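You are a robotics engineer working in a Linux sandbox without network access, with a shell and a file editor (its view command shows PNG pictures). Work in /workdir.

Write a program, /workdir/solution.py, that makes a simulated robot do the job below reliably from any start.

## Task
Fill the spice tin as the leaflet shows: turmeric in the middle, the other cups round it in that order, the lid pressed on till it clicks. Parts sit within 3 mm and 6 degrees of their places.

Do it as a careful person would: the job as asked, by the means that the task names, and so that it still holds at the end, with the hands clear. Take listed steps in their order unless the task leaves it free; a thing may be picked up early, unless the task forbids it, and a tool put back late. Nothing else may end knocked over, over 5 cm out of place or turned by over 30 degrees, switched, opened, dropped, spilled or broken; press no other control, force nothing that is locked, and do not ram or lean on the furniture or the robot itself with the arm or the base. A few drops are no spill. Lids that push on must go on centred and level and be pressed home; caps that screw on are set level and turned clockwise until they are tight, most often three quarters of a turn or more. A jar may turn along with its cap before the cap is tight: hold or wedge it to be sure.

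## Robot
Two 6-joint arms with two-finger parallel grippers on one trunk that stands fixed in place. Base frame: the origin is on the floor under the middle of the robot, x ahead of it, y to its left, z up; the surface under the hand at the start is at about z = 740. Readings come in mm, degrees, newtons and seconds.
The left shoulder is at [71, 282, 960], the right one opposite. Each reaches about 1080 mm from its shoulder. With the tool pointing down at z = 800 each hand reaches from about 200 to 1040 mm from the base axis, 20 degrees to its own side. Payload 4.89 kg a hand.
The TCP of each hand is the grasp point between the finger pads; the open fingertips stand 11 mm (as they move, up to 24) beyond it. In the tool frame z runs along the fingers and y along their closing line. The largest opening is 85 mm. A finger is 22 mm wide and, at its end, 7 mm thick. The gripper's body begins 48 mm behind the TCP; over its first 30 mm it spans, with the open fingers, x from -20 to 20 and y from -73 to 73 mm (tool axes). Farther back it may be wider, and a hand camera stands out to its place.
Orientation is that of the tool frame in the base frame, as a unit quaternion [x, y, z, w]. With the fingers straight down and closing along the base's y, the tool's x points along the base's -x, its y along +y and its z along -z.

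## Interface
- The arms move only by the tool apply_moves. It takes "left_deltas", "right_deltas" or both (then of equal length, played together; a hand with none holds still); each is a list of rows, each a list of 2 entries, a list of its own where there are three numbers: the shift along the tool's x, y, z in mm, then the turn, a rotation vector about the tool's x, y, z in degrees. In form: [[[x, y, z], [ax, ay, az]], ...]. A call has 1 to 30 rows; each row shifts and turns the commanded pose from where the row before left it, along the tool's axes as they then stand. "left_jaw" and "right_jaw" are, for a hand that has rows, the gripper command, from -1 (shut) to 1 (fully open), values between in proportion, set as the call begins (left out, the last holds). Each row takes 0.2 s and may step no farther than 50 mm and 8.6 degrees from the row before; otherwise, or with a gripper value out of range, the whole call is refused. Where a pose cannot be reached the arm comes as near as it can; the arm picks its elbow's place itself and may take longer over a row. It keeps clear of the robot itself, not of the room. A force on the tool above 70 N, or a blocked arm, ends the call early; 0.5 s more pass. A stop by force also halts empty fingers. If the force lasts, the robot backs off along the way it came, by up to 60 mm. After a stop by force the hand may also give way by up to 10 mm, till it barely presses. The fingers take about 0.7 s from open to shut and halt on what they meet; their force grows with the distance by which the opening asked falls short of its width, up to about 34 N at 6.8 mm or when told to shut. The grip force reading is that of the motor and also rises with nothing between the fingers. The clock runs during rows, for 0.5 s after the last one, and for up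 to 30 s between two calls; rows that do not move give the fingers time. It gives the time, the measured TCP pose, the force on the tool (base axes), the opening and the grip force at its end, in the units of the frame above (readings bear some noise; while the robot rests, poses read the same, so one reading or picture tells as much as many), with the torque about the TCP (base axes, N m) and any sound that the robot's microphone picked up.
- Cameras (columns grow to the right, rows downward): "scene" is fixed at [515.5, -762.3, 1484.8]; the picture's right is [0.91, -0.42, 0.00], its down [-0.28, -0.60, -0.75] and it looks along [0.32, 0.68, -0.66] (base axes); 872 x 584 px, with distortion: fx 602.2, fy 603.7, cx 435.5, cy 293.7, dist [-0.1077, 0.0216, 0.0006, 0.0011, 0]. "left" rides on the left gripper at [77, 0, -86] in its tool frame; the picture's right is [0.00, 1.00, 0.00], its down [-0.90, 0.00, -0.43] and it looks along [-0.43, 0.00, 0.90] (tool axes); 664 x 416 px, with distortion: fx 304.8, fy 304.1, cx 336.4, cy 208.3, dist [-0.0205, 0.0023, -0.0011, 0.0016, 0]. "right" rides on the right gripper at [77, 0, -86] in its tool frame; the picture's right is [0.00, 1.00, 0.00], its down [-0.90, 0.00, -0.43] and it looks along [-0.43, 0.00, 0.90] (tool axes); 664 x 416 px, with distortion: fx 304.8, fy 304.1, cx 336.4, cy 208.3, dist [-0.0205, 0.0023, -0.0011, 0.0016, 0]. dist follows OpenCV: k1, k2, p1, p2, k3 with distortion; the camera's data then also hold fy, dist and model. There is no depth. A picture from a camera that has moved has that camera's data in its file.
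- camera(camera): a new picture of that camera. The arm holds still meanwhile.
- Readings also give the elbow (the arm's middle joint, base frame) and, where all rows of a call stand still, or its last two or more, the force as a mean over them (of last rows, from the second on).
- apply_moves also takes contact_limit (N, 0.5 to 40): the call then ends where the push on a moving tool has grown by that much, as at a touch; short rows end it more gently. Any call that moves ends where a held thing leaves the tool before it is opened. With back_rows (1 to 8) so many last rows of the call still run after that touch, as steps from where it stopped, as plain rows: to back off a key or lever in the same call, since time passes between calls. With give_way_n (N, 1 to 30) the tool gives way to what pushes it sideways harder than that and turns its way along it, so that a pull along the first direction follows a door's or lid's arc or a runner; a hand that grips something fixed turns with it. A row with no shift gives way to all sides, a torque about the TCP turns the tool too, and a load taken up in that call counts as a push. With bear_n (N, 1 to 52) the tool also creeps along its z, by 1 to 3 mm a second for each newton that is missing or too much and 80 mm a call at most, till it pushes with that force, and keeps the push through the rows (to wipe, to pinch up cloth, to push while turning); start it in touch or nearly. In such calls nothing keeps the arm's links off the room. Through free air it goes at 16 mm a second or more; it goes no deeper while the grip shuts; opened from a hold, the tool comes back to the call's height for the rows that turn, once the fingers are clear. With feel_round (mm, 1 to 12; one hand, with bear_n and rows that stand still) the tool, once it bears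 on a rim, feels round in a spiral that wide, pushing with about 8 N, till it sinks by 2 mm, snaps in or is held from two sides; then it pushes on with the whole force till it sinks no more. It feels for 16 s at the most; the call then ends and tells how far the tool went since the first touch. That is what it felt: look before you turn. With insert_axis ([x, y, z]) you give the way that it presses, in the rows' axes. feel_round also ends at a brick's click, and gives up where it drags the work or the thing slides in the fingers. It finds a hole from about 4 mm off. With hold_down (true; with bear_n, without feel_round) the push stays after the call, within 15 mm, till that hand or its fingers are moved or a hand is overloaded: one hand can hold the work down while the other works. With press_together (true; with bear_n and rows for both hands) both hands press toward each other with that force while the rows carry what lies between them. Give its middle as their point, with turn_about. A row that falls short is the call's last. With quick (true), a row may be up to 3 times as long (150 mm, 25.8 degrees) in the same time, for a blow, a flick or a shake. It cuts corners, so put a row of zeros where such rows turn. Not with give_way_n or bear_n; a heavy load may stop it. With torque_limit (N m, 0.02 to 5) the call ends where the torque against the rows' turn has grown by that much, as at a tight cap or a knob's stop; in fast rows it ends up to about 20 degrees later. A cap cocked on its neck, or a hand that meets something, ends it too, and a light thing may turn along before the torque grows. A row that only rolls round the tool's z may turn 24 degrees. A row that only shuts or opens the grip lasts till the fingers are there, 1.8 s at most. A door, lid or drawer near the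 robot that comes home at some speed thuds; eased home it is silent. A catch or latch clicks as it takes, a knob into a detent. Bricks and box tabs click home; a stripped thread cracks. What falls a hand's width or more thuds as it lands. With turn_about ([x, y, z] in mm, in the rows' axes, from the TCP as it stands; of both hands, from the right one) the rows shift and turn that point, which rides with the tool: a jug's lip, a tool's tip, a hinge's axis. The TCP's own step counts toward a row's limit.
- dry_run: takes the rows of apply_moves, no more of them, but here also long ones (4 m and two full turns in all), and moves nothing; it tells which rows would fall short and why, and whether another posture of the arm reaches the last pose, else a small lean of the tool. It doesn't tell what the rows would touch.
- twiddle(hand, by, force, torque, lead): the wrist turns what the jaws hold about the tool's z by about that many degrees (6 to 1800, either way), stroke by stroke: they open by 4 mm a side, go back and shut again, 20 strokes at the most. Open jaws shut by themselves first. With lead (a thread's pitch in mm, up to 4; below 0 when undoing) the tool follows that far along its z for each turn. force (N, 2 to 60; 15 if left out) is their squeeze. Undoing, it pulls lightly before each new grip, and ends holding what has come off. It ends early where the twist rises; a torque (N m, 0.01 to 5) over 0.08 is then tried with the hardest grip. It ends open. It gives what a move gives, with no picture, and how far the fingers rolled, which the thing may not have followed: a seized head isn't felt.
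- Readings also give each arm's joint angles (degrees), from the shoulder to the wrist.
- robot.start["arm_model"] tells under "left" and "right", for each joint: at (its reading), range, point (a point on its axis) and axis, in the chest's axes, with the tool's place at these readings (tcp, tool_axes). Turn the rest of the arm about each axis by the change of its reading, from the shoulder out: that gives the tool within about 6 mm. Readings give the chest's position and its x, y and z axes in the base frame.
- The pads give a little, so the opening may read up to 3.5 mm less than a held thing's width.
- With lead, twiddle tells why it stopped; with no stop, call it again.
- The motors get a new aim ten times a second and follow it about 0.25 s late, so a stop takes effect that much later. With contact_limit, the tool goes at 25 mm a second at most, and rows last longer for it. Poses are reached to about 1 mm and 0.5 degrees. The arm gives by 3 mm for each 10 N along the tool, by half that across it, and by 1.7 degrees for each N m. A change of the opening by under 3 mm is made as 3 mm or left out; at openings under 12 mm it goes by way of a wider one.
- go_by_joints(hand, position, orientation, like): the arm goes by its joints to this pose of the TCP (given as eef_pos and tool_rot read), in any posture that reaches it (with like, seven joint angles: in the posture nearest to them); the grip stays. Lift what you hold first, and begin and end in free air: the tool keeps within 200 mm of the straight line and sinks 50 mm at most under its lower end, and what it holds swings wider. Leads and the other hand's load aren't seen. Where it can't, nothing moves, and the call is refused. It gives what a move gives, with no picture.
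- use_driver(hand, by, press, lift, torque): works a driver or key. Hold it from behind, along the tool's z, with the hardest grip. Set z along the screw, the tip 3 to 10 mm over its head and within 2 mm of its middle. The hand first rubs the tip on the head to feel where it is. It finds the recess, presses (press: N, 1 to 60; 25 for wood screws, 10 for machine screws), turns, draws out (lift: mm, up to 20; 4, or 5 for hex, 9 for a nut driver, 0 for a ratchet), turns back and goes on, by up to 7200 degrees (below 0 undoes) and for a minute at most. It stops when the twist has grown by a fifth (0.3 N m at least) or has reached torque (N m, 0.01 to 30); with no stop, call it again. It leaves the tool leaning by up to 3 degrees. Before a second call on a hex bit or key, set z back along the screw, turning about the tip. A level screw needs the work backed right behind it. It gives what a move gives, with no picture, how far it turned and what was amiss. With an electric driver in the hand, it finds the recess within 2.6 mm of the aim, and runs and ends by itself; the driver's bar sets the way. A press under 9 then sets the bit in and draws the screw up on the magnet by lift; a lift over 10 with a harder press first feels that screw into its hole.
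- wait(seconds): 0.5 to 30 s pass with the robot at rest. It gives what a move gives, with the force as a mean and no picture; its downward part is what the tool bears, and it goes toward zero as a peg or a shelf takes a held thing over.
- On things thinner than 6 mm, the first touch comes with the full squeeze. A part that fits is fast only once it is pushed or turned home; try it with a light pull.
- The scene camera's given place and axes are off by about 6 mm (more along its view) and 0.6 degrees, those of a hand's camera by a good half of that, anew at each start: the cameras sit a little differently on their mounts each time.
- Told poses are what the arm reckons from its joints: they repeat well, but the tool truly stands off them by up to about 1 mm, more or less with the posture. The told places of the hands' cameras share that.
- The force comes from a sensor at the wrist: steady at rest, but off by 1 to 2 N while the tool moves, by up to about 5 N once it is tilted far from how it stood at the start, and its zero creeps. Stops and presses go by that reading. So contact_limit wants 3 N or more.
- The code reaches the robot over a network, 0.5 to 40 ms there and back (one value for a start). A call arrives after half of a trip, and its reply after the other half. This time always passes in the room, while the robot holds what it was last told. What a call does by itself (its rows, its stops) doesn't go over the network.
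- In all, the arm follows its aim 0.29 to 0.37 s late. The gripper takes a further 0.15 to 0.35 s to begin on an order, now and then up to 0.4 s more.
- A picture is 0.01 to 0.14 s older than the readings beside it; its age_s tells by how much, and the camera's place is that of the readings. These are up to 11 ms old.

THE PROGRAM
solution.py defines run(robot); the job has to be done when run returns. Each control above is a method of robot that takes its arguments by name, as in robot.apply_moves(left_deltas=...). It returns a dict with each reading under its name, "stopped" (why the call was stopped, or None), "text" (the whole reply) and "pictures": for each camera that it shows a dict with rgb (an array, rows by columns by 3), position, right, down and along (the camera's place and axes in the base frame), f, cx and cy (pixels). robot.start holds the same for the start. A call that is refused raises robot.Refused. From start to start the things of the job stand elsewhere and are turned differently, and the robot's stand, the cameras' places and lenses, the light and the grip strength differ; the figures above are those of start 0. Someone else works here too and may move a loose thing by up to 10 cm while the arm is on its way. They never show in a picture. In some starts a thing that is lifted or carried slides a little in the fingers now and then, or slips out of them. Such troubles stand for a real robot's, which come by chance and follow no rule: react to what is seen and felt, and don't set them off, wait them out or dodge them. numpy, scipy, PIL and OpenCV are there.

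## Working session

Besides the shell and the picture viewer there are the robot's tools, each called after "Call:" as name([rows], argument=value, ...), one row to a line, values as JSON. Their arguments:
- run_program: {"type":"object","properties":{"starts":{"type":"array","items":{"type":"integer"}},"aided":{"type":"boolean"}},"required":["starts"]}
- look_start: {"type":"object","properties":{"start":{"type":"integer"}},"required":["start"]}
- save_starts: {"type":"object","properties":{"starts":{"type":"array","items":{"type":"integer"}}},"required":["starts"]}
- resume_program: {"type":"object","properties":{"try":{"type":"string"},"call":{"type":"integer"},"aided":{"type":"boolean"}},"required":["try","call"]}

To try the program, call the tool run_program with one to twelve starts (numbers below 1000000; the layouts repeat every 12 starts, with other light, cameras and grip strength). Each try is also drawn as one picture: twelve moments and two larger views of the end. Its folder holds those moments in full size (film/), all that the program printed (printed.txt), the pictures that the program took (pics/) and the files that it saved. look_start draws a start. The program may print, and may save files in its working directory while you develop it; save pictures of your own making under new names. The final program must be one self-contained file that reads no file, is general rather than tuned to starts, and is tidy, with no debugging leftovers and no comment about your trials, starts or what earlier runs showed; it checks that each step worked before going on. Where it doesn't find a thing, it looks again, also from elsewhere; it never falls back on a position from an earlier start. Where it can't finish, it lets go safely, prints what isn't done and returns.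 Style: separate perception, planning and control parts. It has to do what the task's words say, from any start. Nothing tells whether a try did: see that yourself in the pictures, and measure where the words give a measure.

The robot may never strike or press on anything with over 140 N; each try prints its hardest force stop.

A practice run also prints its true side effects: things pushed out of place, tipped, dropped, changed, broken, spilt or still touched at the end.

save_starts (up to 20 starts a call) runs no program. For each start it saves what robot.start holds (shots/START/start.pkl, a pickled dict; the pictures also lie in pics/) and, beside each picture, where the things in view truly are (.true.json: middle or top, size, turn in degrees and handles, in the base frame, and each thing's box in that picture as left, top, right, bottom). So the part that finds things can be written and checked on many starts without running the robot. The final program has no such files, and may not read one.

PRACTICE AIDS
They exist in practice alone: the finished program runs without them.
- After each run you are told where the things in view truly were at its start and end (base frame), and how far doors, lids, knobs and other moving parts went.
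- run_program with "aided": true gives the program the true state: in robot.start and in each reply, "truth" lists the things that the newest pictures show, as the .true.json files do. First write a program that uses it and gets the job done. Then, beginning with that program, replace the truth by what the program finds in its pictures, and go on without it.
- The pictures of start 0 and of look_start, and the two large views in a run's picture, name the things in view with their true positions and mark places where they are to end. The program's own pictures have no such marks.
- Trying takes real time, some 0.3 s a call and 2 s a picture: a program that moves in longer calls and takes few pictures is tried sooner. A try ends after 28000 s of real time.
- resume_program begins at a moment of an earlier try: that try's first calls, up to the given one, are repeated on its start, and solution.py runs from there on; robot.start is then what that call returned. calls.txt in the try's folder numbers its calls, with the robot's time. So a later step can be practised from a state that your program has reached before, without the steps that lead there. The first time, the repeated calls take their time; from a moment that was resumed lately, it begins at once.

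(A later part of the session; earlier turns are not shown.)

```bash
cd /workdir && cat build.sh && wc -l src/*.py && cat src/a_head.py src/b_perception.py
```

```text
#!/bin/bash
cd /workdir; cat src/a_head.py src/b_perception.py src/c_planning.py src/d_control.py > solution.py
[ "$1" = dev ] && cat src/z_dev.py >> solution.py
python3 -m py_compile solution.py
  102 src/a_head.py
  461 src/b_perception.py
  269 src/c_planning.py
  422 src/d_control.py
   54 src/z_dev.py
 1308 total
"""Fill the spice tin as its leaflet shows and press the lid on till it clicks.

Lengths are in mm, angles in degrees and places in the base frame, unless a name says otherwise.
"""
import itertools
from dataclasses import dataclass, field, replace

import cv2
import numpy as np
from scipy.optimize import linear_sum_assignment
from scipy.spatial.transform import Rotation

# ======================================================================================
# The job and its parts
# ======================================================================================

# The leaflet's order: the middle seat first, then clockwise from the far side of the tin.
SPICES = ("turmeric", "chilli", "salt", "mustard", "lentil", "fennel", "cumin")

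TABLE_Z = 740.0
CUP_RADIUS, CUP_MOUTH, CUP_HEIGHT, SPICE_HEIGHT = 24.0, 23.0, 38.0, 26.4
TIN_RADIUS, TIN_MOUTH, TIN_HEIGHT = 98.0, 97.0, 49.0
TIN_FLOOR, TRAY_HEIGHT, WELL_RADIUS, WELL_PITCH = 5.0, 18.5, 24.5, 60.0
LID_RADIUS, LID_HEIGHT, LID_RING_HEIGHT, PANE_RADIUS, KNOB_RADIUS = 101.5, 34.0, 13.0, 78.0, 14.0
LID_SEAT = 40.0  # height of the lid's lower edge when it lies on the tin

UP = np.array([0.0, 0.0, 1.0])


class Trouble(Exception):
    """A step didn't work; the message says what was seen or felt."""


def unit(degrees):
    """The level unit vector(s) with this bearing."""
    angle = np.radians(degrees)
    return np.stack([np.cos(angle), np.sin(angle)], axis=-1)


def bearing(vector):
    return np.degrees(np.arctan2(vector[..., 1], vector[..., 0]))


def wrap(degrees, period=360.0):
    return (degrees + period / 2) % period - period / 2


def distance(a, b):
    return float(np.linalg.norm(np.subtract(a, b)))


def above(xy, height):
    """The point at this height over the table."""
    return np.array([xy[0], xy[1], TABLE_Z + height])


def rotation(vector):
    return Rotation.from_rotvec(vector, degrees=True).as_matrix()


def turn_between(a, b):
    """The rotation vector, in the axes of a, that takes a to b."""
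    return Rotation.from_matrix(a.T @ b).as_rotvec(degrees=True)


@dataclass(frozen=True)
class Tin:
    xy: np.ndarray
    yaw: float  # bearing of the first seat of the ring
    rise: float = 0.0  # how far over the table it seems to stand, to a camera whose mount is unknown

    def seat(self, spice):
        index = SPICES.index(spice)
        return self.xy + (WELL_PITCH * unit(self.yaw - 60.0 * (index - 1)) if index else 0.0)


def finger_reach(width):
    """How far the fingertips stand beyond the TCP at this opening."""
    return float(np.interp(width, [0, 20, 30, 48, 60, 85], [23.5, 23.8, 23.0, 20.8, 18.5, 10.5]))


def hand_blocks(width):
    """The hand as blocks in the tool frame, each from a lower to an upper face of four corners."""
    tip, half = finger_reach(width), width / 2

    def face(x0, x1, y0, y1, z):
        return [[x0, y0, z], [x1, y0, z], [x1, y1, z], [x0, y1, z]]

    finger = np.array([
        [face(-11, 11, half, half + 7.5, tip), face(-11, 11, half, half + 7.5, tip - 38)],
        [face(-7, 7, half + 7, half + 14, tip - 5), face(-13, 13, half, half + 35, tip - 46)],
        [face(-20, 20, half, half + 35, tip - 42), face(-20, 20, 0, 73, -90)],
    ])
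    body = np.array([
        [face(-20, 20, -25, 25, -48), face(-38, 38, -42, 42, -100)],
        [face(-40, 40, -40, 40, -100), face(-45, 45, -45, 45, -290)],
        [face(-58, -30, -20, 20, -82), face(-58, -30, -20, 20, -126)],
        [face(66, 100, -16, 16, -82), face(66, 106, -16, 16, -122)],
    ])
    return np.concatenate([finger, finger * [1, -1, 1], body])


# ======================================================================================
# Perception
# ======================================================================================

# Each spice against the table top: log(red/green), log(green/blue) and log brightness.
SPICE_TINTS = {
    "turmeric": (0.28, 1.49, -0.64), "chilli": (1.12, 0.0, -1.0), "salt": (-0.03, -0.12, 0.1),
    "mustard": (0.03, -0.11, -1.33), "lentil": (0.65, 0.55, -0.62), "fennel": (-0.22, 0.63, -0.65),
    "cumin": (0.25, 0.28, -0.86),
}
TINT_SPREAD = np.array([0.07, 0.12, 0.25])
LID_EDGES = ((10.5, 77.8), (13.0, 97.5), (33.4, 13.5))  # heights and radii
WORK_CENTRE, WORK_HALF = np.array([830.0, 0.0]), np.array([380.0, 620.0])


def camera_axes(picture):
    return np.array([picture[name] for name in ("right", "down", "along")], float)


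class View:
    """A picture, with the place of its camera corrected by the error of the mount, where that is known."""

    def __init__(self, picture, mount, table_colour=None):
        self.picture, self.calibrated = picture, mount is not None
        self.rgb = np.asarray(picture["rgb"], np.float32)
        self.smooth = cv2.GaussianBlur(self.rgb, (0, 0), 0.7)
        self.clear = np.zeros(self.rgb.shape[:2], np.uint8)
        self.clear[3:-3, 3:-3] = 1
        self.position, self.axes = self.place(mount if self.calibrated else np.zeros(6))
        self.table_colour = self.commonest_colour() if table_colour is None else table_colour

    def place(self, mount):
        axes = camera_axes(self.picture)
        return np.asarray(self.picture["position"], float) + mount[:3] @ axes, rotation(mount[3:]).T @ axes

    def project(self, points, mount=None):
        position, axes = (self.position, self.axes) if mount is None else self.place(mount)
        local = (points - position) @ axes.T
        depth = np.maximum(local[..., 2], 1.0)
        x, y = np.clip(local[..., 0] / depth, -3, 3), np.clip(local[..., 1] / depth, -3, 3)
        lens = self.picture
        k1, k2, p1, p2, k3 = lens.get("dist", np.zeros(5))
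        r2 = x * x + y * y
        gain = 1 + r2 * (k1 + r2 * (k2 + r2 * k3))
        u = x * gain + 2 * p1 * x * y + p2 * (r2 + 2 * x * x)
        v = y * gain + p1 * (r2 + 2 * y * y) + 2 * p2 * x * y
        return np.stack([lens["f"] * u + lens["cx"], lens.get("fy", lens["f"]) * v + lens["cy"]], axis=-1)

    def mask(self, points):
        """Leaves out what a convex thing with these corners covers."""
        outline = cv2.convexHull(np.round(self.project(points.reshape(-1, 3))).astype(np.int32))
        cv2.fillConvexPoly(self.clear, outline, 0)
        cv2.polylines(self.clear, [outline], True, 0, 7)

    def mask_fingers(self, tool, width):
        position, axes = tool
        for block in hand_blocks(width)[:6]:
            self.mask(position + block @ axes.T)

    def mask_cup(self, foot, axes):
        self.mask(np.stack([circle(foot + rise * axes[:, 2], CUP_RADIUS, axes) for rise in (0.0, CUP_HEIGHT)]))

    def mask_lid(self, foot, axes):
        """Leaves out all but what shows through the lid's pane."""
        self.mask(np.stack([circle(foot + rise * axes[:, 2], KNOB_RADIUS, axes) for rise in (10.0, LID_HEIGHT)]))
        pane = np.zeros_like(self.clear)
        edge = self.project(circle(foot + LID_RING_HEIGHT * axes[:, 2], PANE_RADIUS - 3.0, axes))
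        cv2.fillPoly(pane, [np.round(edge).astype(np.int32)], 1)
        self.clear &= pane

    @staticmethod
    def sample(image, pixels, how=cv2.INTER_LINEAR):
        grid = np.atleast_2d(pixels).astype(np.float32).reshape(len(pixels), -1, 2)
        return cv2.remap(image, grid, None, how).reshape(pixels.shape[:-1] + image.shape[2:])

    def shows(self, points):
        return self.sample(self.clear, self.project(points), cv2.INTER_NEAREST) > 0

    def colours(self, points):
        points = points.reshape(-1, 3)
        return self.sample(self.smooth, self.project(points))[self.shows(points)]

    def commonest_colour(self):
        return np.median(self.colours(Grid(WORK_CENTRE - (30, 0), (220, 380), 8.0).points(0.0)), axis=0)

    def tint(self, points):
        """The colour at these points against that of the table, or None where they are hidden."""
        colours = self.colours(points)
        if len(colours) < 0.3 * points[..., 0].size:
            return None
        red, green, blue = np.log(np.median(colours, axis=0) / self.table_colour + 0.08)
        return np.array([red - green, green - blue, (red + green + blue) / 3])


class Grid:
    """A level patch of the room, in cells."""

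    def __init__(self, centre, half, step):
        cells = np.ceil(np.broadcast_to(half, 2) / step).astype(int)
        self.origin, self.step, self.shape = np.asarray(centre) - cells * step, step, tuple(2 * cells + 1)

    def place(self, cells):
        return self.origin + np.asarray(cells) * self.step

    def points(self, height):
        xy = self.place(np.moveaxis(np.indices(self.shape), 0, -1))
        return np.dstack([xy, np.full(self.shape, TABLE_Z + height)])

    def read(self, values, xy):
        cells = np.round((xy - self.origin) / self.step).astype(int).clip(0, np.subtract(self.shape, 1))
        return values[cells[..., 0], cells[..., 1]]

    def peaks(self, score, least, apart, most):
        """The best places, each clear of the better ones."""
        score, reach, places = score.copy(), int(apart / self.step), []
        while len(places) < most and score.max() > least + 1e-6:
            i, j = np.unravel_index(score.argmax(), score.shape)
            places.append(self.place((i, j)))
            score[max(i - reach, 0):i + reach + 1, max(j - reach, 0):j + reach + 1] = least
        return places


def circle(centre, radius, axes=np.eye(3), count=72):
    return centre + radius * unit(np.arange(count) * 360.0 / count) @ axes[:, :2].T


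def disc(centre, radius, inner=0.0, axes=np.eye(3)):
    return np.stack([circle(centre, r, axes, 24) for r in np.linspace(max(inner, radius / 5), radius, 5)])


def circle_score(view, grid, height, radius):
    """For each cell, the share of a level circle round it along which an edge runs."""
    points = grid.points(height)
    pixels = view.project(points)
    per_cell = view.picture["f"] * grid.step / (view.position[2] - TABLE_Z - height)
    image = view.sample(cv2.GaussianBlur(view.rgb, (0, 0), max(0.7, 0.45 * per_cell)), pixels)
    shown = cv2.erode(view.sample(view.clear, pixels, cv2.INTER_NEAREST), np.ones((3, 3))) > 0
    if not shown.any():
        return np.zeros(grid.shape, np.float32)
    dx, dy = cv2.Sobel(image, cv2.CV_32F, 0, 1), cv2.Sobel(image, cv2.CV_32F, 1, 0)
    xx, yy, xy = (dx * dx).sum(-1), (dy * dy).sum(-1), (dx * dy).sum(-1)
    weight = shown / (xx + yy + 6.0 * np.median((xx + yy)[shown]) + 1.0)
    reach = int(radius / grid.step) + 3
    x, y = np.mgrid[-reach:reach + 1, -reach:reach + 1]
    band = np.exp(-0.5 * ((np.hypot(x, y) - radius / grid.step) / 0.7) ** 2)
    kernel = band / band.sum() * np.exp(2j * np.arctan2(y, x))
    return sum(cv2.filter2D((part * weight).astype(np.float32), -1, factor, borderType=cv2.BORDER_CONSTANT)
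               for part, factor in ((xx - yy, kernel.real), (2 * xy, kernel.imag)))


def unhidden(view, points, posts):
    """Which points the camera sees past upright cylinders (xy, radius, lower and upper z)."""
    ray = view.position - points
    run, rise = ray[..., :2], ray[..., 2]
    seen = view.shows(points)
    for xy, radius, low, high in posts:
        nearest = ((xy - points[..., :2]) * run).sum(-1) / np.maximum((run * run).sum(-1), 1e-6)
        share = np.clip(nearest, np.maximum((low - points[..., 2]) / rise, 0), (high - points[..., 2]) / rise)
        gap = np.linalg.norm(points[..., :2] + share[..., None] * run - xy, axis=-1)
        seen &= (gap > radius + 1.5) | (points[..., 2] > high - 1.0)
    return seen


def through_ring(view, points, xy, height, radius):
    """Which points the camera sees through a level opening."""
    ray = view.position - points
    share = (TABLE_Z + height - points[..., 2]) / ray[..., 2]
    return np.linalg.norm(points[..., :2] + share[..., None] * ray[..., :2] - xy, axis=-1) < radius - 1.5


def normals(pixels):
    """The unit normals of closed curves in the picture."""
    along = np.roll(pixels, -1, axis=-2) - np.roll(pixels, 1, axis=-2)
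    return along[..., ::-1] * [1, -1] / np.maximum(np.linalg.norm(along, axis=-1, keepdims=True), 1e-9)


def best_guess(view, outline, guesses, seen):
    """Of several guesses at the values, the one whose curves outline(values) run most along edges."""
    guesses = np.array(list(guesses), float)
    pixels = view.project(np.stack([outline(values) for values in guesses]))
    across = normals(pixels)
    step = np.linalg.norm(view.sample(view.smooth, pixels + across) - view.sample(view.smooth, pixels - across), axis=-1)
    return guesses[(step / (step + 0.1 * view.table_colour.mean()))[:, seen].sum(axis=1).argmax()]


def near(xy, thirds):
    """Guesses at a place, each with each of the third values."""
    shifts = np.linspace(-6.0, 6.0, 15)
    return itertools.product(xy[0] + shifts, xy[1] + shifts, thirds)


def nearest_edges(view, pixels, reach):
    """For closed curves in the picture: the edge beside each point, its normal and whether it is plain."""
    pixels, normal = pixels.reshape(-1, 2), normals(pixels).reshape(-1, 2)
    along = normal[:, ::-1] * [-1, 1]
    offsets = np.arange(-reach - 0.75, reach + 0.76, 0.25)
    line = pixels[:, None] + offsets[:, None] * normal[:, None]
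    profile = np.mean([view.sample(view.smooth, line + side * along[:, None], cv2.INTER_CUBIC)
                       for side in (-1.5, 0.0, 1.5)], axis=0)
    slope, offsets = np.linalg.norm(profile[:, 4:] - profile[:, :-4], axis=-1), offsets[2:-2]
    peak = (slope[:, 1:-1] >= slope[:, :-2]) & (slope[:, 1:-1] > slope[:, 2:])
    merit = peak * slope[:, 1:-1] * np.exp(-0.5 * (offsets[1:-1] / reach) ** 2)
    best = merit.argmax(axis=1)
    plain = merit.max(axis=1) > 0.028 * view.table_colour.mean()
    return pixels + offsets[best + 1, None] * normal, normal, plain


@dataclass(frozen=True)
class Fit:
    values: np.ndarray
    support: float  # share of the visible outline that lies on an edge
    count: int  # number of its points that do


def fit_outline(views, outline, start, spread, visible, reaches=(6.0, 3.0, 2.0), mount=None):
    """Moves the curves outline(values) onto the edges in the pictures.

    spread is how far each value may be off, visible(view, values) tells the points to use,
    and mount(values) is the cameras' mount error where that is being fitted too.
    """
    start = values = np.array(start, float)
    spread = np.array(spread, float)

    def misses(trial):
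        points, error = outline(trial).reshape(-1, 3), mount(trial) if mount else None
        return np.concatenate([((view.project(points[used], error) - edge) * normal).sum(-1)
                               for view, used, edge, normal in matches])

    for reach in reaches:
        matches, shown = [], 0
        for view in views:
            pixels = view.project(outline(values), mount(values) if mount else None)
            edge, normal, plain = nearest_edges(view, pixels, reach)
            seen = visible(view, values).ravel()
            shown += seen.sum()
            matches.append((view, seen & plain, edge[seen & plain], normal[seen & plain]))
        miss, stiffness = misses(values), 0.1 + shown / 100.0
        slopes = np.stack([(misses(values + 0.01 * step) - miss) / 0.01 for step in np.diag(spread)], axis=1)
        change = np.zeros(len(values))
        for scale in np.geomspace(reach, max(0.5, reach / 4), 8):
            weighted = slopes.T / (1.0 + ((miss + slopes @ change) / scale) ** 2)
            change = -np.linalg.solve(weighted @ slopes + stiffness * np.eye(len(values)),
                                      weighted @ miss + stiffness * (values - start) / spread)
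        values = values + change * spread
    count = int((np.abs(misses(values)) < 1.2).sum())
    return Fit(values, count / max(shown, 1), count)


def tint_misses(tint):
    """How far a tint is from that of each spice, in spreads."""
    known = np.array([SPICE_TINTS[spice] for spice in SPICES])
    spread = TINT_SPREAD + 0.12 * np.abs(known) * [1, 1, 0]
    return np.linalg.norm((tint - known) / spread, axis=1)


def spice_at(view, centre, axes=np.eye(3)):
    """The spice that shows in a cup's mouth at this place, or None."""
    tint = view.tint(disc(centre, 0.75 * CUP_MOUTH, axes=axes))
    if tint is None or tint_misses(tint).min() > 4.0:
        return None
    return SPICES[tint_misses(tint).argmin()]


def cup_outline(foot, axes=np.eye(3), mouth=CUP_MOUTH):
    """A cup's rim, the line of its spice and its lower edge."""
    return np.stack([circle(foot + height * axes[:, 2], radius, axes) for height, radius in
                     ((CUP_HEIGHT, mouth), (SPICE_HEIGHT, CUP_MOUTH), (0.0, CUP_MOUTH))])


def cup_visible(view, foot, axes=np.eye(3)):
    """Which points of a cup's outline the cup itself doesn't hide."""
    points = cup_outline(np.zeros(3))
    ray = (view.position - foot) @ axes - points
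    across = points[..., :2] + ray[..., :2] * (CUP_HEIGHT - points[..., 2:]) / np.maximum(ray[..., 2:], 1.0)
    facing = (ray[2, :, :2] * points[2, :, :2]).sum(-1) / CUP_MOUTH / np.linalg.norm(ray[2], axis=-1)
    return np.stack([np.ones(len(facing), bool), np.linalg.norm(across[1], axis=-1) < CUP_MOUTH - 2.5, facing > 0.12])


def fit_cup(view, xy):
    """A cup that stands on the table near this place: x, y and the radius at which its mouth shows."""
    def outline(values):
        return cup_outline(above(values, 0.0), mouth=values[2])

    def visible(view, values):
        return cup_visible(view, above(values, 0.0)) & view.shows(outline(values))

    start = best_guess(view, outline, near(xy, [CUP_MOUTH + 0.2]), visible(view, [*xy, CUP_MOUTH]))
    return fit_outline([view], outline, start, [4.0, 4.0, 0.3], visible, (3.0, 2.0, 2.0))


def find_cups(view, grid, spices, tin):
    """The cups of these spices that stand on the table in view, as {spice: xy}."""
    score = sum(weight * circle_score(view, grid, height, CUP_MOUTH + 0.2)
                for height, weight in ((CUP_HEIGHT, 1.0), (SPICE_HEIGHT, 0.6), (0.0, 0.6)))
    places, costs = [], []
    for xy in grid.peaks(score, 0.7, 30.0, 40):
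        inside = view.tint(disc(above(xy, CUP_HEIGHT), 0.75 * CUP_MOUTH))
        around = view.tint(disc(above(xy, CUP_HEIGHT), 42.0, 30.0))
        if inside is None or around is None or distance(xy, tin.xy) < TIN_RADIUS + 15.0:
            continue
        off_table = np.linalg.norm(around / [0.06, 0.06, 0.4])
        if off_table < 2.5 and np.linalg.norm((inside - around) / [0.06, 0.06, 0.4]) > 0.9:
            places.append(xy)
            costs.append(tint_misses(inside) + 4.0 * (1.2 - grid.read(score, xy)) + off_table)
    if not places:
        return {}
    costs = np.minimum(costs, 3.5)
    found = {SPICES[j]: places[i] for i, j in zip(*linear_sum_assignment(costs)) if costs[i, j] < 3.5}
    return {spice: fit_cup(view, xy).values[:2] for spice, xy in found.items() if spice in spices}


def tin_outline(tin, seated):
    """The tin's rim, then each seat's well or the mouth of the cup in it."""
    seats = [circle(above(tin.seat(spice), TIN_FLOOR + CUP_HEIGHT), CUP_MOUTH) if spice in seated
             else circle(above(tin.seat(spice), TRAY_HEIGHT), WELL_RADIUS) for spice in SPICES]
    return np.stack([circle(above(tin.xy, TIN_HEIGHT), TIN_MOUTH)] + seats)


def tin_visible(view, tin, seated):
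    points = tin_outline(tin, seated)
    cups = [(tin.seat(spice), CUP_RADIUS, TABLE_Z, TABLE_Z + TIN_FLOOR + CUP_HEIGHT) for spice in seated]
    seen = unhidden(view, points, cups)
    seen[1:] &= through_ring(view, points[1:], tin.xy, TIN_HEIGHT, TIN_MOUTH)
    return seen


def fit_tin(view, tin, seated):
    """The tin near a given place, or None."""
    def pose(values):
        return Tin(values[:2], *values[2:])

    points, ray = tin_outline(tin, seated), view.position - above(tin.xy, TRAY_HEIGHT)
    shifts = near((0.0, 0.0), [0.0] if view.calibrated else np.arange(-12.0, 13.0, 3.0))
    shifts = np.array(list(shifts)) @ [[1.0, 0.0, 0.0], [0.0, 1.0, 0.0], ray / ray[2]]
    x, y, rise = best_guess(view, lambda shift: points + shift, shifts, tin_visible(view, tin, seated))
    fit = fit_outline([view], lambda values: tin_outline(pose(values), seated) + values[3] * UP,
                      [*(tin.xy + (x, y)), tin.yaw, rise], [4.0, 4.0, 3.0, 0.01 if view.calibrated else 5.0],
                      lambda view, values: tin_visible(view, pose(values), seated), (4.0, 3.0, 2.0))
    return pose(fit.values) if fit.support > 0.55 and fit.count > 60 else None


def find_tin(view, grid, seated, yaw):
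    """The tin anywhere on the grid, or None. Its ring starts at the chilli, else nearest to this yaw."""
    rim = cv2.dilate(circle_score(view, grid, TIN_HEIGHT, TIN_MOUTH), np.ones((3, 3)))
    seats = circle_score(view, grid, TRAY_HEIGHT, WELL_RADIUS)
    if seated:
        seats = np.maximum(seats, circle_score(view, grid, TIN_FLOOR + CUP_HEIGHT, CUP_MOUTH))
    yaws = yaw + np.arange(-30.0, 30.0, 1.5)
    pattern = np.array([[Tin(np.zeros(2), turn).seat(spice) for spice in SPICES] for turn in yaws])
    nearby = grid.step * np.array(list(itertools.product(range(-3, 4), repeat=2)))
    best, found = 0.0, None
    for peak in grid.peaks(rim, 0.05, 12.0, 8):
        centres = peak + nearby
        score = 3.0 * grid.read(seats, centres[:, None, None] + pattern).mean(-1) + grid.read(rim, centres)[:, None]
        i, j = np.unravel_index(score.argmax(), score.shape)
        if score[i, j] > best:
            best, found = score[i, j], Tin(centres[i], yaws[j])
    if found is None:
        return None
    turns = [replace(found, yaw=found.yaw + turn) for turn in (0, 60, -60, 120, -120, 180)]
    return fit_tin(view, max(turns, key=lambda tin: len(seen_seated(view, tin, seated))), seated)


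def seen_seated(view, tin, spices):
    """Those of the spices that show at their own seats."""
    return [spice for spice in spices if spice_at(view, above(tin.seat(spice), TIN_FLOOR + CUP_HEIGHT)) == spice]


def fit_mount(views, tins, seated):
    """The mount error of a hand's camera and the tin, from how that seems to stand from several sides; or None."""
    def pose(values):
        return Tin(values[:2], values[2])

    effect = np.concatenate([np.hstack([np.eye(3)[:, :2], -view.axes.T]) for view in views])
    x, y, *shift = np.linalg.lstsq(effect, np.concatenate([[*tin.xy, tin.rise] for tin in tins]), rcond=None)[0]
    fit = fit_outline(views, lambda values: tin_outline(pose(values), seated), [x, y, tins[-1].yaw, *shift, 0, 0, 0],
                      [6.0, 6.0, 3.0, 1.5, 1.5, 1.5, 0.1, 0.1, 0.1],
                      lambda view, values: tin_visible(view, pose(values), seated), mount=lambda values: values[3:])
    return (fit.values[3:], pose(fit.values)) if fit.support > 0.7 else None


def lid_outline(foot, axes=np.eye(3)):
    """Both edges of the lid's ring and the top of its knob; foot is the middle of its lower edge."""
    return np.stack([circle(foot + height * axes[:, 2], radius, axes) for height, radius in LID_EDGES])


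def lid_visible(view, foot, axes=np.eye(3)):
    """Which points of the lid's outline show; the black knob's near edge doesn't."""
    points = lid_outline(foot, axes)
    seen = view.shows(points)
    seen[2] &= (points[2] - points[2].mean(axis=0)) @ (view.position - points[2].mean(axis=0)) < 0
    return seen


def fit_lid(view, xy, height=0.0):
    return fit_outline([view], lambda values: lid_outline(above(values, height)), xy, [4.0, 4.0],
                       lambda view, values: lid_visible(view, above(values, height)), (8.0, 4.0, 2.0))


def find_lid(view, grid, height=0.0):
    """The middle of the lid lying level at this height, or None."""
    score = sum(weight * circle_score(view, grid, height + rise, radius)
                for (rise, radius), weight in zip(LID_EDGES, (1.0, 0.5, 0.5)))
    for xy in grid.peaks(score, 0.45, 20.0, 3):
        knob = view.tint(disc(above(xy, height + LID_HEIGHT), 0.7 * KNOB_RADIUS))
        if knob is not None and knob[2] < -0.6:
            fit = fit_lid(view, xy, height)
            if fit.support > 0.5:
                return fit.values
    return None


@dataclass(frozen=True)
class Hold:
    """How a part sits in the fingers: the middle of its foot and its axes, in the tool frame."""
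    foot: np.ndarray
    axes: np.ndarray
    mouth: float = CUP_MOUTH  # radius at which a cup's mouth shows

    def in_room(self, tool):
        position, axes = tool
        return position + axes @ self.foot, axes @ self.axes

    def slid(self, values, height):
        """After a shift across, along the closing line and down the part, and a swing about its top."""
        up, closing = self.axes[:, 2], np.array([0.0, 1.0, 0.0])
        shift = values[:3] @ np.array([np.cross(up, closing), closing, -up])
        axes = rotation(values[3] * closing) @ self.axes
        return replace(self, foot=self.foot + shift + height * (up - axes[:, 2]), axes=axes)


def fit_slide(view, outline, visible, spread):
    """How a held part has slid, or None; a long slide is believed only where it fits much better."""
    none = np.zeros(len(spread))
    guesses = [[0.0, 0.0, sink, swing, *none[4:]] for sink in np.arange(-3.0, 14.0) for swing in np.arange(-15.0, 16.0)]
    short, long = (fit_outline([view], outline, start, spread, visible, (4.0, 3.0, 2.0))
                   for start in (none, best_guess(view, outline, guesses, visible(view, none))))
    fit = long if long.support > short.support + 0.15 else short
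    return fit.values if fit.support > 0.5 else None


def fit_held_cup(view, tool, hold):
    """How the cup sits in the fingers now, or None."""
    def place(values):
        return hold.slid(values, CUP_HEIGHT).in_room(tool)

    slide = fit_slide(view, lambda values: cup_outline(*place(values), hold.mouth + values[4]),
                      lambda view, values: cup_visible(view, *place(values)), [0.25, 0.2, 3.0, 1.0, 0.3])
    return None if slide is None else hold.slid(slide, CUP_HEIGHT)


def fit_held_lid(view, tool, hold):
    """How the lid sits in the fingers now, or None."""
    def place(values):
        return hold.slid(values, LID_HEIGHT).in_room(tool)

    slide = fit_slide(view, lambda values: lid_outline(*place(values)),
                      lambda view, values: lid_visible(view, *place(values)), [1.0, 0.5, 3.0, 2.0])
    return None if slide is None else hold.slid(slide, LID_HEIGHT)
```

```bash
cd /workdir && cat src/c_planning.py
```

```text
# ======================================================================================
# Planning
# ======================================================================================

CARRY = 64.0  # lift that takes a carried part over the tin's rim
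CUP_OPENING, CUP_RELEASE, LID_OPENING = 60.0, 52.0, 48.0
TILTS = (0.0, 8.0, 15.0, 22.0, -15.0, -25.0, -33.0, -40.0, -46.0)
HEADINGS = np.arange(-180.0, 180.0, 4.0)
CUP_DEPTHS = (15.0, 12.0, 9.0)
KNOB_DEPTH = 15.0
RESTING_COST = 12.0  # of setting a part down on the way, to take it anew


def tool_axes(heading, tilt):
    """The tool turned to this heading and leaning that way; its camera is on the side behind."""
    heading, tilt = np.broadcast_arrays(heading, tilt)
    turn = Rotation.from_euler("yz", np.stack([-tilt, heading], axis=-1), degrees=True)
    return turn.as_matrix() * [-1.0, 1.0, -1.0]


@dataclass(frozen=True)
class Pose:
    """A TCP pose whose closing line is level. The fields may be arrays of several poses."""
    position: np.ndarray
    heading: float
    tilt: float

    @classmethod
    def nearest(cls, position, axes):
        heading = float(bearing(axes[:, 1])) - 90.0
        return cls(position, heading, float(np.degrees(np.arctan2(axes[:2, 2] @ unit(heading), -axes[2, 2]))))

    @property
    def axes(self):
        return tool_axes(self.heading, self.tilt)

    def moved(self, shift):
        return replace(self, position=self.position + shift)

    def raised(self, height):
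        return self.moved(height * UP)


@dataclass(frozen=True)
class Part:
    """An upright round part, as the fingers meet it."""
    name: str
    height: float
    width: float
    opening: float
    depths: tuple


CUP = Part("cup", CUP_HEIGHT, 2 * CUP_RADIUS, CUP_OPENING, CUP_DEPTHS)
LID = Part("lid", LID_HEIGHT, 2 * KNOB_RADIUS, LID_OPENING, (KNOB_DEPTH,))


@dataclass(frozen=True)
class Grip:
    """Which hand holds a part, how far it leans and how much of the part's height its pads cover."""
    hand: str
    tilt: float
    depth: float

    def pose(self, part, foot, heading):
        pad = finger_reach(part.width) - self.depth / 2 * np.cos(np.radians(self.tilt))
        middle = foot + (part.height - self.depth / 2) * UP
        return Pose(middle - pad * tool_axes(heading, self.tilt)[..., 2], heading, self.tilt)


@dataclass(frozen=True)
class Transfer:
    """One carry: the grip, the headings at both ends, and the resting place if it isn't the last."""
    grip: Grip
    pick_heading: float
    place_heading: float
    rest: np.ndarray = None


@dataclass
class World:
    tin: Tin = None
    lid: np.ndarray = None
    cups: dict = field(default_factory=dict)  # those on the table
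    seated: list = field(default_factory=list)

    def posts(self, without=None):
        """The obstacles but the tin's wall, as (xy, radius, top height)."""
        posts = [(xy, CUP_RADIUS, CUP_HEIGHT) for spice, xy in self.cups.items() if spice != without]
        posts += [(self.tin.seat(spice), CUP_RADIUS, TIN_FLOOR + CUP_HEIGHT) for spice in self.seated]
        posts.append((self.tin.xy, TIN_RADIUS, TRAY_HEIGHT))
        if self.lid is not None and without != "lid":
            posts += [(self.lid, LID_RADIUS, LID_RING_HEIGHT + 3.0), (self.lid, KNOB_RADIUS, LID_HEIGHT)]
        return posts

    def clearance(self, points, without=None):
        """The gap from each point to the nearest thing."""
        xy, height = points[..., :2], points[..., 2] - TABLE_Z
        wall = np.abs(np.linalg.norm(xy - self.tin.xy, axis=-1) - TIN_RADIUS + 0.5) - 1.0
        gap = np.minimum(height, np.maximum(wall, height - TIN_HEIGHT))
        for centre, radius, top in self.posts(without):
            gap = np.minimum(gap, np.maximum(np.linalg.norm(xy - centre, axis=-1) - radius, height - top))
        return gap


def hand_points(width):
    """Points along the hand's outer edges, in the tool frame."""
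    blocks = hand_blocks(width)
    faces = np.concatenate([blocks, (blocks + np.roll(blocks, 1, axis=2)) / 2], axis=2)
    shares = np.array([0.0, 0.07, 0.14, 0.22, 0.32, 0.5, 1.0])[:, None, None, None]
    return (faces[:, 0] + shares * (faces[:, 1] - faces[:, 0])).reshape(-1, 3)


class Arm:
    """What one arm can reach, from the robot's own model of it."""

    def __init__(self, start, hand):
        model = start["arm_model"][hand]
        points, axes = np.array(model["point"]), np.array(model["axis"])
        across = axes[1]

        def link(i, j):
            return np.linalg.norm(np.cross(points[j] - points[i], across))

        self.base = np.array(start["chest position"]) + points[0] @ np.array(start["chest axes"])
        self.span = link(1, 3) + link(3, 4)
        self.offset = (points[5] - points[0]) @ across
        self.wrist = abs((points[6] - points[5]) @ axes[5])
        self.length = abs((model["tcp"] - points[5]) @ axes[6])
        self.roll_range = min(np.abs(model["range"][6]))

    def posture(self, pose):
        """For a pose: the stretch that is left in the elbow, and the roll of the last joint."""
        axes = pose.axes
        wrist = pose.position - self.length * axes[..., 2] - self.base
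        radius = np.maximum(np.linalg.norm(wrist[..., :2], axis=-1), abs(self.offset))
        plane = bearing(wrist) - np.degrees(np.arcsin(self.offset / radius))
        across = np.concatenate([unit(plane + 90.0), np.zeros(np.shape(plane) + (1,))], axis=-1)
        link = np.cross(axes[..., 2], across)
        link /= np.linalg.norm(link, axis=-1, keepdims=True)
        stretch = self.span - np.linalg.norm(wrist - self.wrist * link - self.offset * across, axis=-1)
        roll = np.arctan2(-(link * axes[..., 1]).sum(-1), -(link * axes[..., 0]).sum(-1))
        return stretch, np.degrees(roll)

    def outward(self, xy):
        return bearing(xy[..., :2] - self.base[:2])

    def within_reach(self, pose, stretch=5.0):
        """The pose, drawn toward the arm's base as far as it has to be."""
        for _ in range(8):
            short = stretch - self.posture(pose)[0]
            if short <= 0:
                break
            pose = pose.moved(np.append(-(short + 0.2) * unit(self.outward(pose.position)), 0.0))
        return pose

    def path(self, start, goal, step=32.0, turn=7.0):
        """Poses that swing round the base from start to goal, gently at both ends."""
        def polar(pose):
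            outward, roll = self.outward(pose.position), self.posture(pose)[1]
            heading = roll + wrap(pose.heading - outward - roll)
            return np.array([outward, distance(pose.position[:2], self.base[:2]), pose.position[2], heading, pose.tilt])

        first, last = polar(start), polar(goal)
        change = last - first
        swing = np.hypot(change[0] + change[3], change[4])
        length = np.hypot(np.radians(change[0]) * max(first[1], last[1]), np.hypot(change[1], change[2]))
        rows = int(max(length / step, swing / turn)) + 3
        speed = np.minimum(np.minimum(np.arange(rows) + 1, rows - np.arange(rows)), 3)
        poses = []
        for share in np.cumsum(speed) / speed.sum():
            outward, radius, z, heading, tilt = first + share * change
            pose = Pose(np.append(self.base[:2] + radius * unit(outward), z), outward + heading, tilt)
            poses.append(self.within_reach(pose, 3.0))
        return poses

    def park(self):
        return Pose(np.array([self.base[0] + 370.0, self.base[1] * 1.1, TABLE_Z + 200.0]), 0.0, 0.0)


class Planner:
    """Chooses hands, leans and headings that are in reach and keep the fingers clear."""

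    def __init__(self, arms, world):
        self.arms, self.world = arms, world

    def gap(self, pose, width, without):
        """The least gap between the hand at these poses and the things."""
        points = hand_points(width)
        heights = pose.position[..., 2].min() + points @ tool_axes(0.0, pose.tilt)[2]
        low = points[heights < TABLE_Z + TIN_HEIGHT + 20.0]
        if not len(low):
            return np.full(np.shape(pose.heading), 20.0)
        points = pose.position[..., None, :] + low @ np.swapaxes(pose.axes, -1, -2)
        return self.world.clearance(points, without).min(axis=-1)

    def best_heading(self, part, name, grip, foot, in_tin):
        """The cost and the heading of the best way to have the part in this grip at this place."""
        arm, pose = self.arms[grip.hand], grip.pose(part, foot, HEADINGS)
        stretch, roll = arm.posture(pose)
        stretch_above, roll_above = arm.posture(pose.raised(TABLE_Z + CARRY - foot[2]))
        stretch, roll = np.minimum(stretch, stretch_above), np.maximum(np.abs(roll), np.abs(roll_above))
        outward = np.cos(np.radians(HEADINGS - arm.outward(foot))) * grip.tilt
        possible = (stretch > 3.0) & (roll < arm.roll_range - 6.0) & (outward >= 0.2 * abs(grip.tilt))
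        if not possible.any():
            return np.inf, 0.0
        gap = self.gap(pose, CUP_RELEASE if in_tin and part is CUP else part.opening, name)
        wanted = 3.5 if in_tin else 12.0
        cost = 0.5 * np.maximum(16.0 - stretch, 0) + roll / 180.0 + 14.0 * np.maximum(1.0 - gap / wanted, 0) ** 2
        if in_tin:
            cost += (self.world.tin.xy - foot[:2]) @ unit(HEADINGS).T / WELL_PITCH
        cost = np.where(possible & (gap > (-0.5 if in_tin else 2.0)), cost, np.inf)
        return cost.min(), HEADINGS[cost.argmin()]

    def grips(self, part):
        """Every grip, with what its lean and its shallowness cost."""
        return {Grip(hand, tilt, depth): (tilt / 13.0) ** 2 + 0.7 * (part.depths[0] - depth)
                for hand in self.arms for tilt in TILTS for depth in part.depths}

    def transfer(self, part, name, source, target):
        """The next carry that takes a part from its foot's place on the table toward its place in the tin."""
        grips = self.grips(part)
        picks = {grip: self.best_heading(part, name, grip, source, False) for grip in grips}
        places = {grip: self.best_heading(part, name, grip, target, True) for grip in grips}
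        direct = min(grips, key=lambda grip: grips[grip] + picks[grip][0] + places[grip][0])
        first = min(grips, key=lambda grip: 0.3 * grips[grip] + picks[grip][0])
        last = min(grips, key=lambda grip: grips[grip] + places[grip][0])
        direct_cost = grips[direct] + picks[direct][0] + places[direct][0]
        resting_cost = 0.3 * grips[first] + picks[first][0] + grips[last] + places[last][0] + RESTING_COST
        if resting_cost < direct_cost:
            rest, heading = self.resting_place(part, name, first, last, source[:2])
            if rest is not None:
                return Transfer(first, picks[first][1], heading, rest)
        if np.isinf(direct_cost):
            raise Trouble(f"no grip takes the {name} to its place")
        return Transfer(direct, picks[direct][1], places[direct][1])

    def resting_place(self, part, name, first, last, near):
        """A free place among the things that suits both grips, and the first grip's heading there."""
        radius = CUP_RADIUS if part is CUP else LID_RADIUS
        outlines = [circle(above(xy, 0.0), size, count=16) for xy, size, _ in self.world.posts()]
        table = cv2.convexHull(np.concatenate(outlines)[:, :2].astype(np.float32))
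        spots = Grid(WORK_CENTRE, WORK_HALF, 15.0).points(0.0).reshape(-1, 3)
        inside = np.array([cv2.pointPolygonTest(table, (float(x), float(y)), True) for x, y, _ in spots]) - radius
        room = np.min([np.linalg.norm(spots[:, :2] - xy, axis=1) - size - radius
                       for xy, size, _ in self.world.posts(name)], axis=0)
        rough = (np.linalg.norm(spots[:, :2] - near, axis=1) / 150.0 + 0.15 * np.maximum(60.0 - room, 0)
                 + 0.5 * np.maximum(-inside, 0))
        for grip in (first, last):
            arm = self.arms[grip.hand]
            pose = grip.pose(part, spots + CARRY * UP, arm.outward(spots) + (160.0 if grip.tilt < 0 else 0.0))
            rough[arm.posture(pose)[0] < 25.0] = np.inf
        rough[(room < 15.0) | (inside < -20.0)] = np.inf
        best = np.inf, None, None
        for i in np.argsort(rough)[:12]:
            cost, heading = self.best_heading(part, name, first, spots[i], False)
            cost += rough[i] + self.best_heading(part, name, last, spots[i], False)[0]
            if cost < best[0]:
                best = cost, spots[i, :2], heading
        return best[1:]

    def viewpoint(self, hand, xy, turn=0.0, height=160.0, tilt=0.0):
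        """A pose in reach whose camera looks at this place, turned by so much from straight outward."""
        arm = self.arms[hand]
        heading = arm.outward(xy) + turn
        back = (height + 60.0) * np.tan(np.radians(tilt + 18.0)) - 77.0
        return arm.within_reach(Pose(above(xy - back * unit(heading), height), heading, tilt), 15.0)
```

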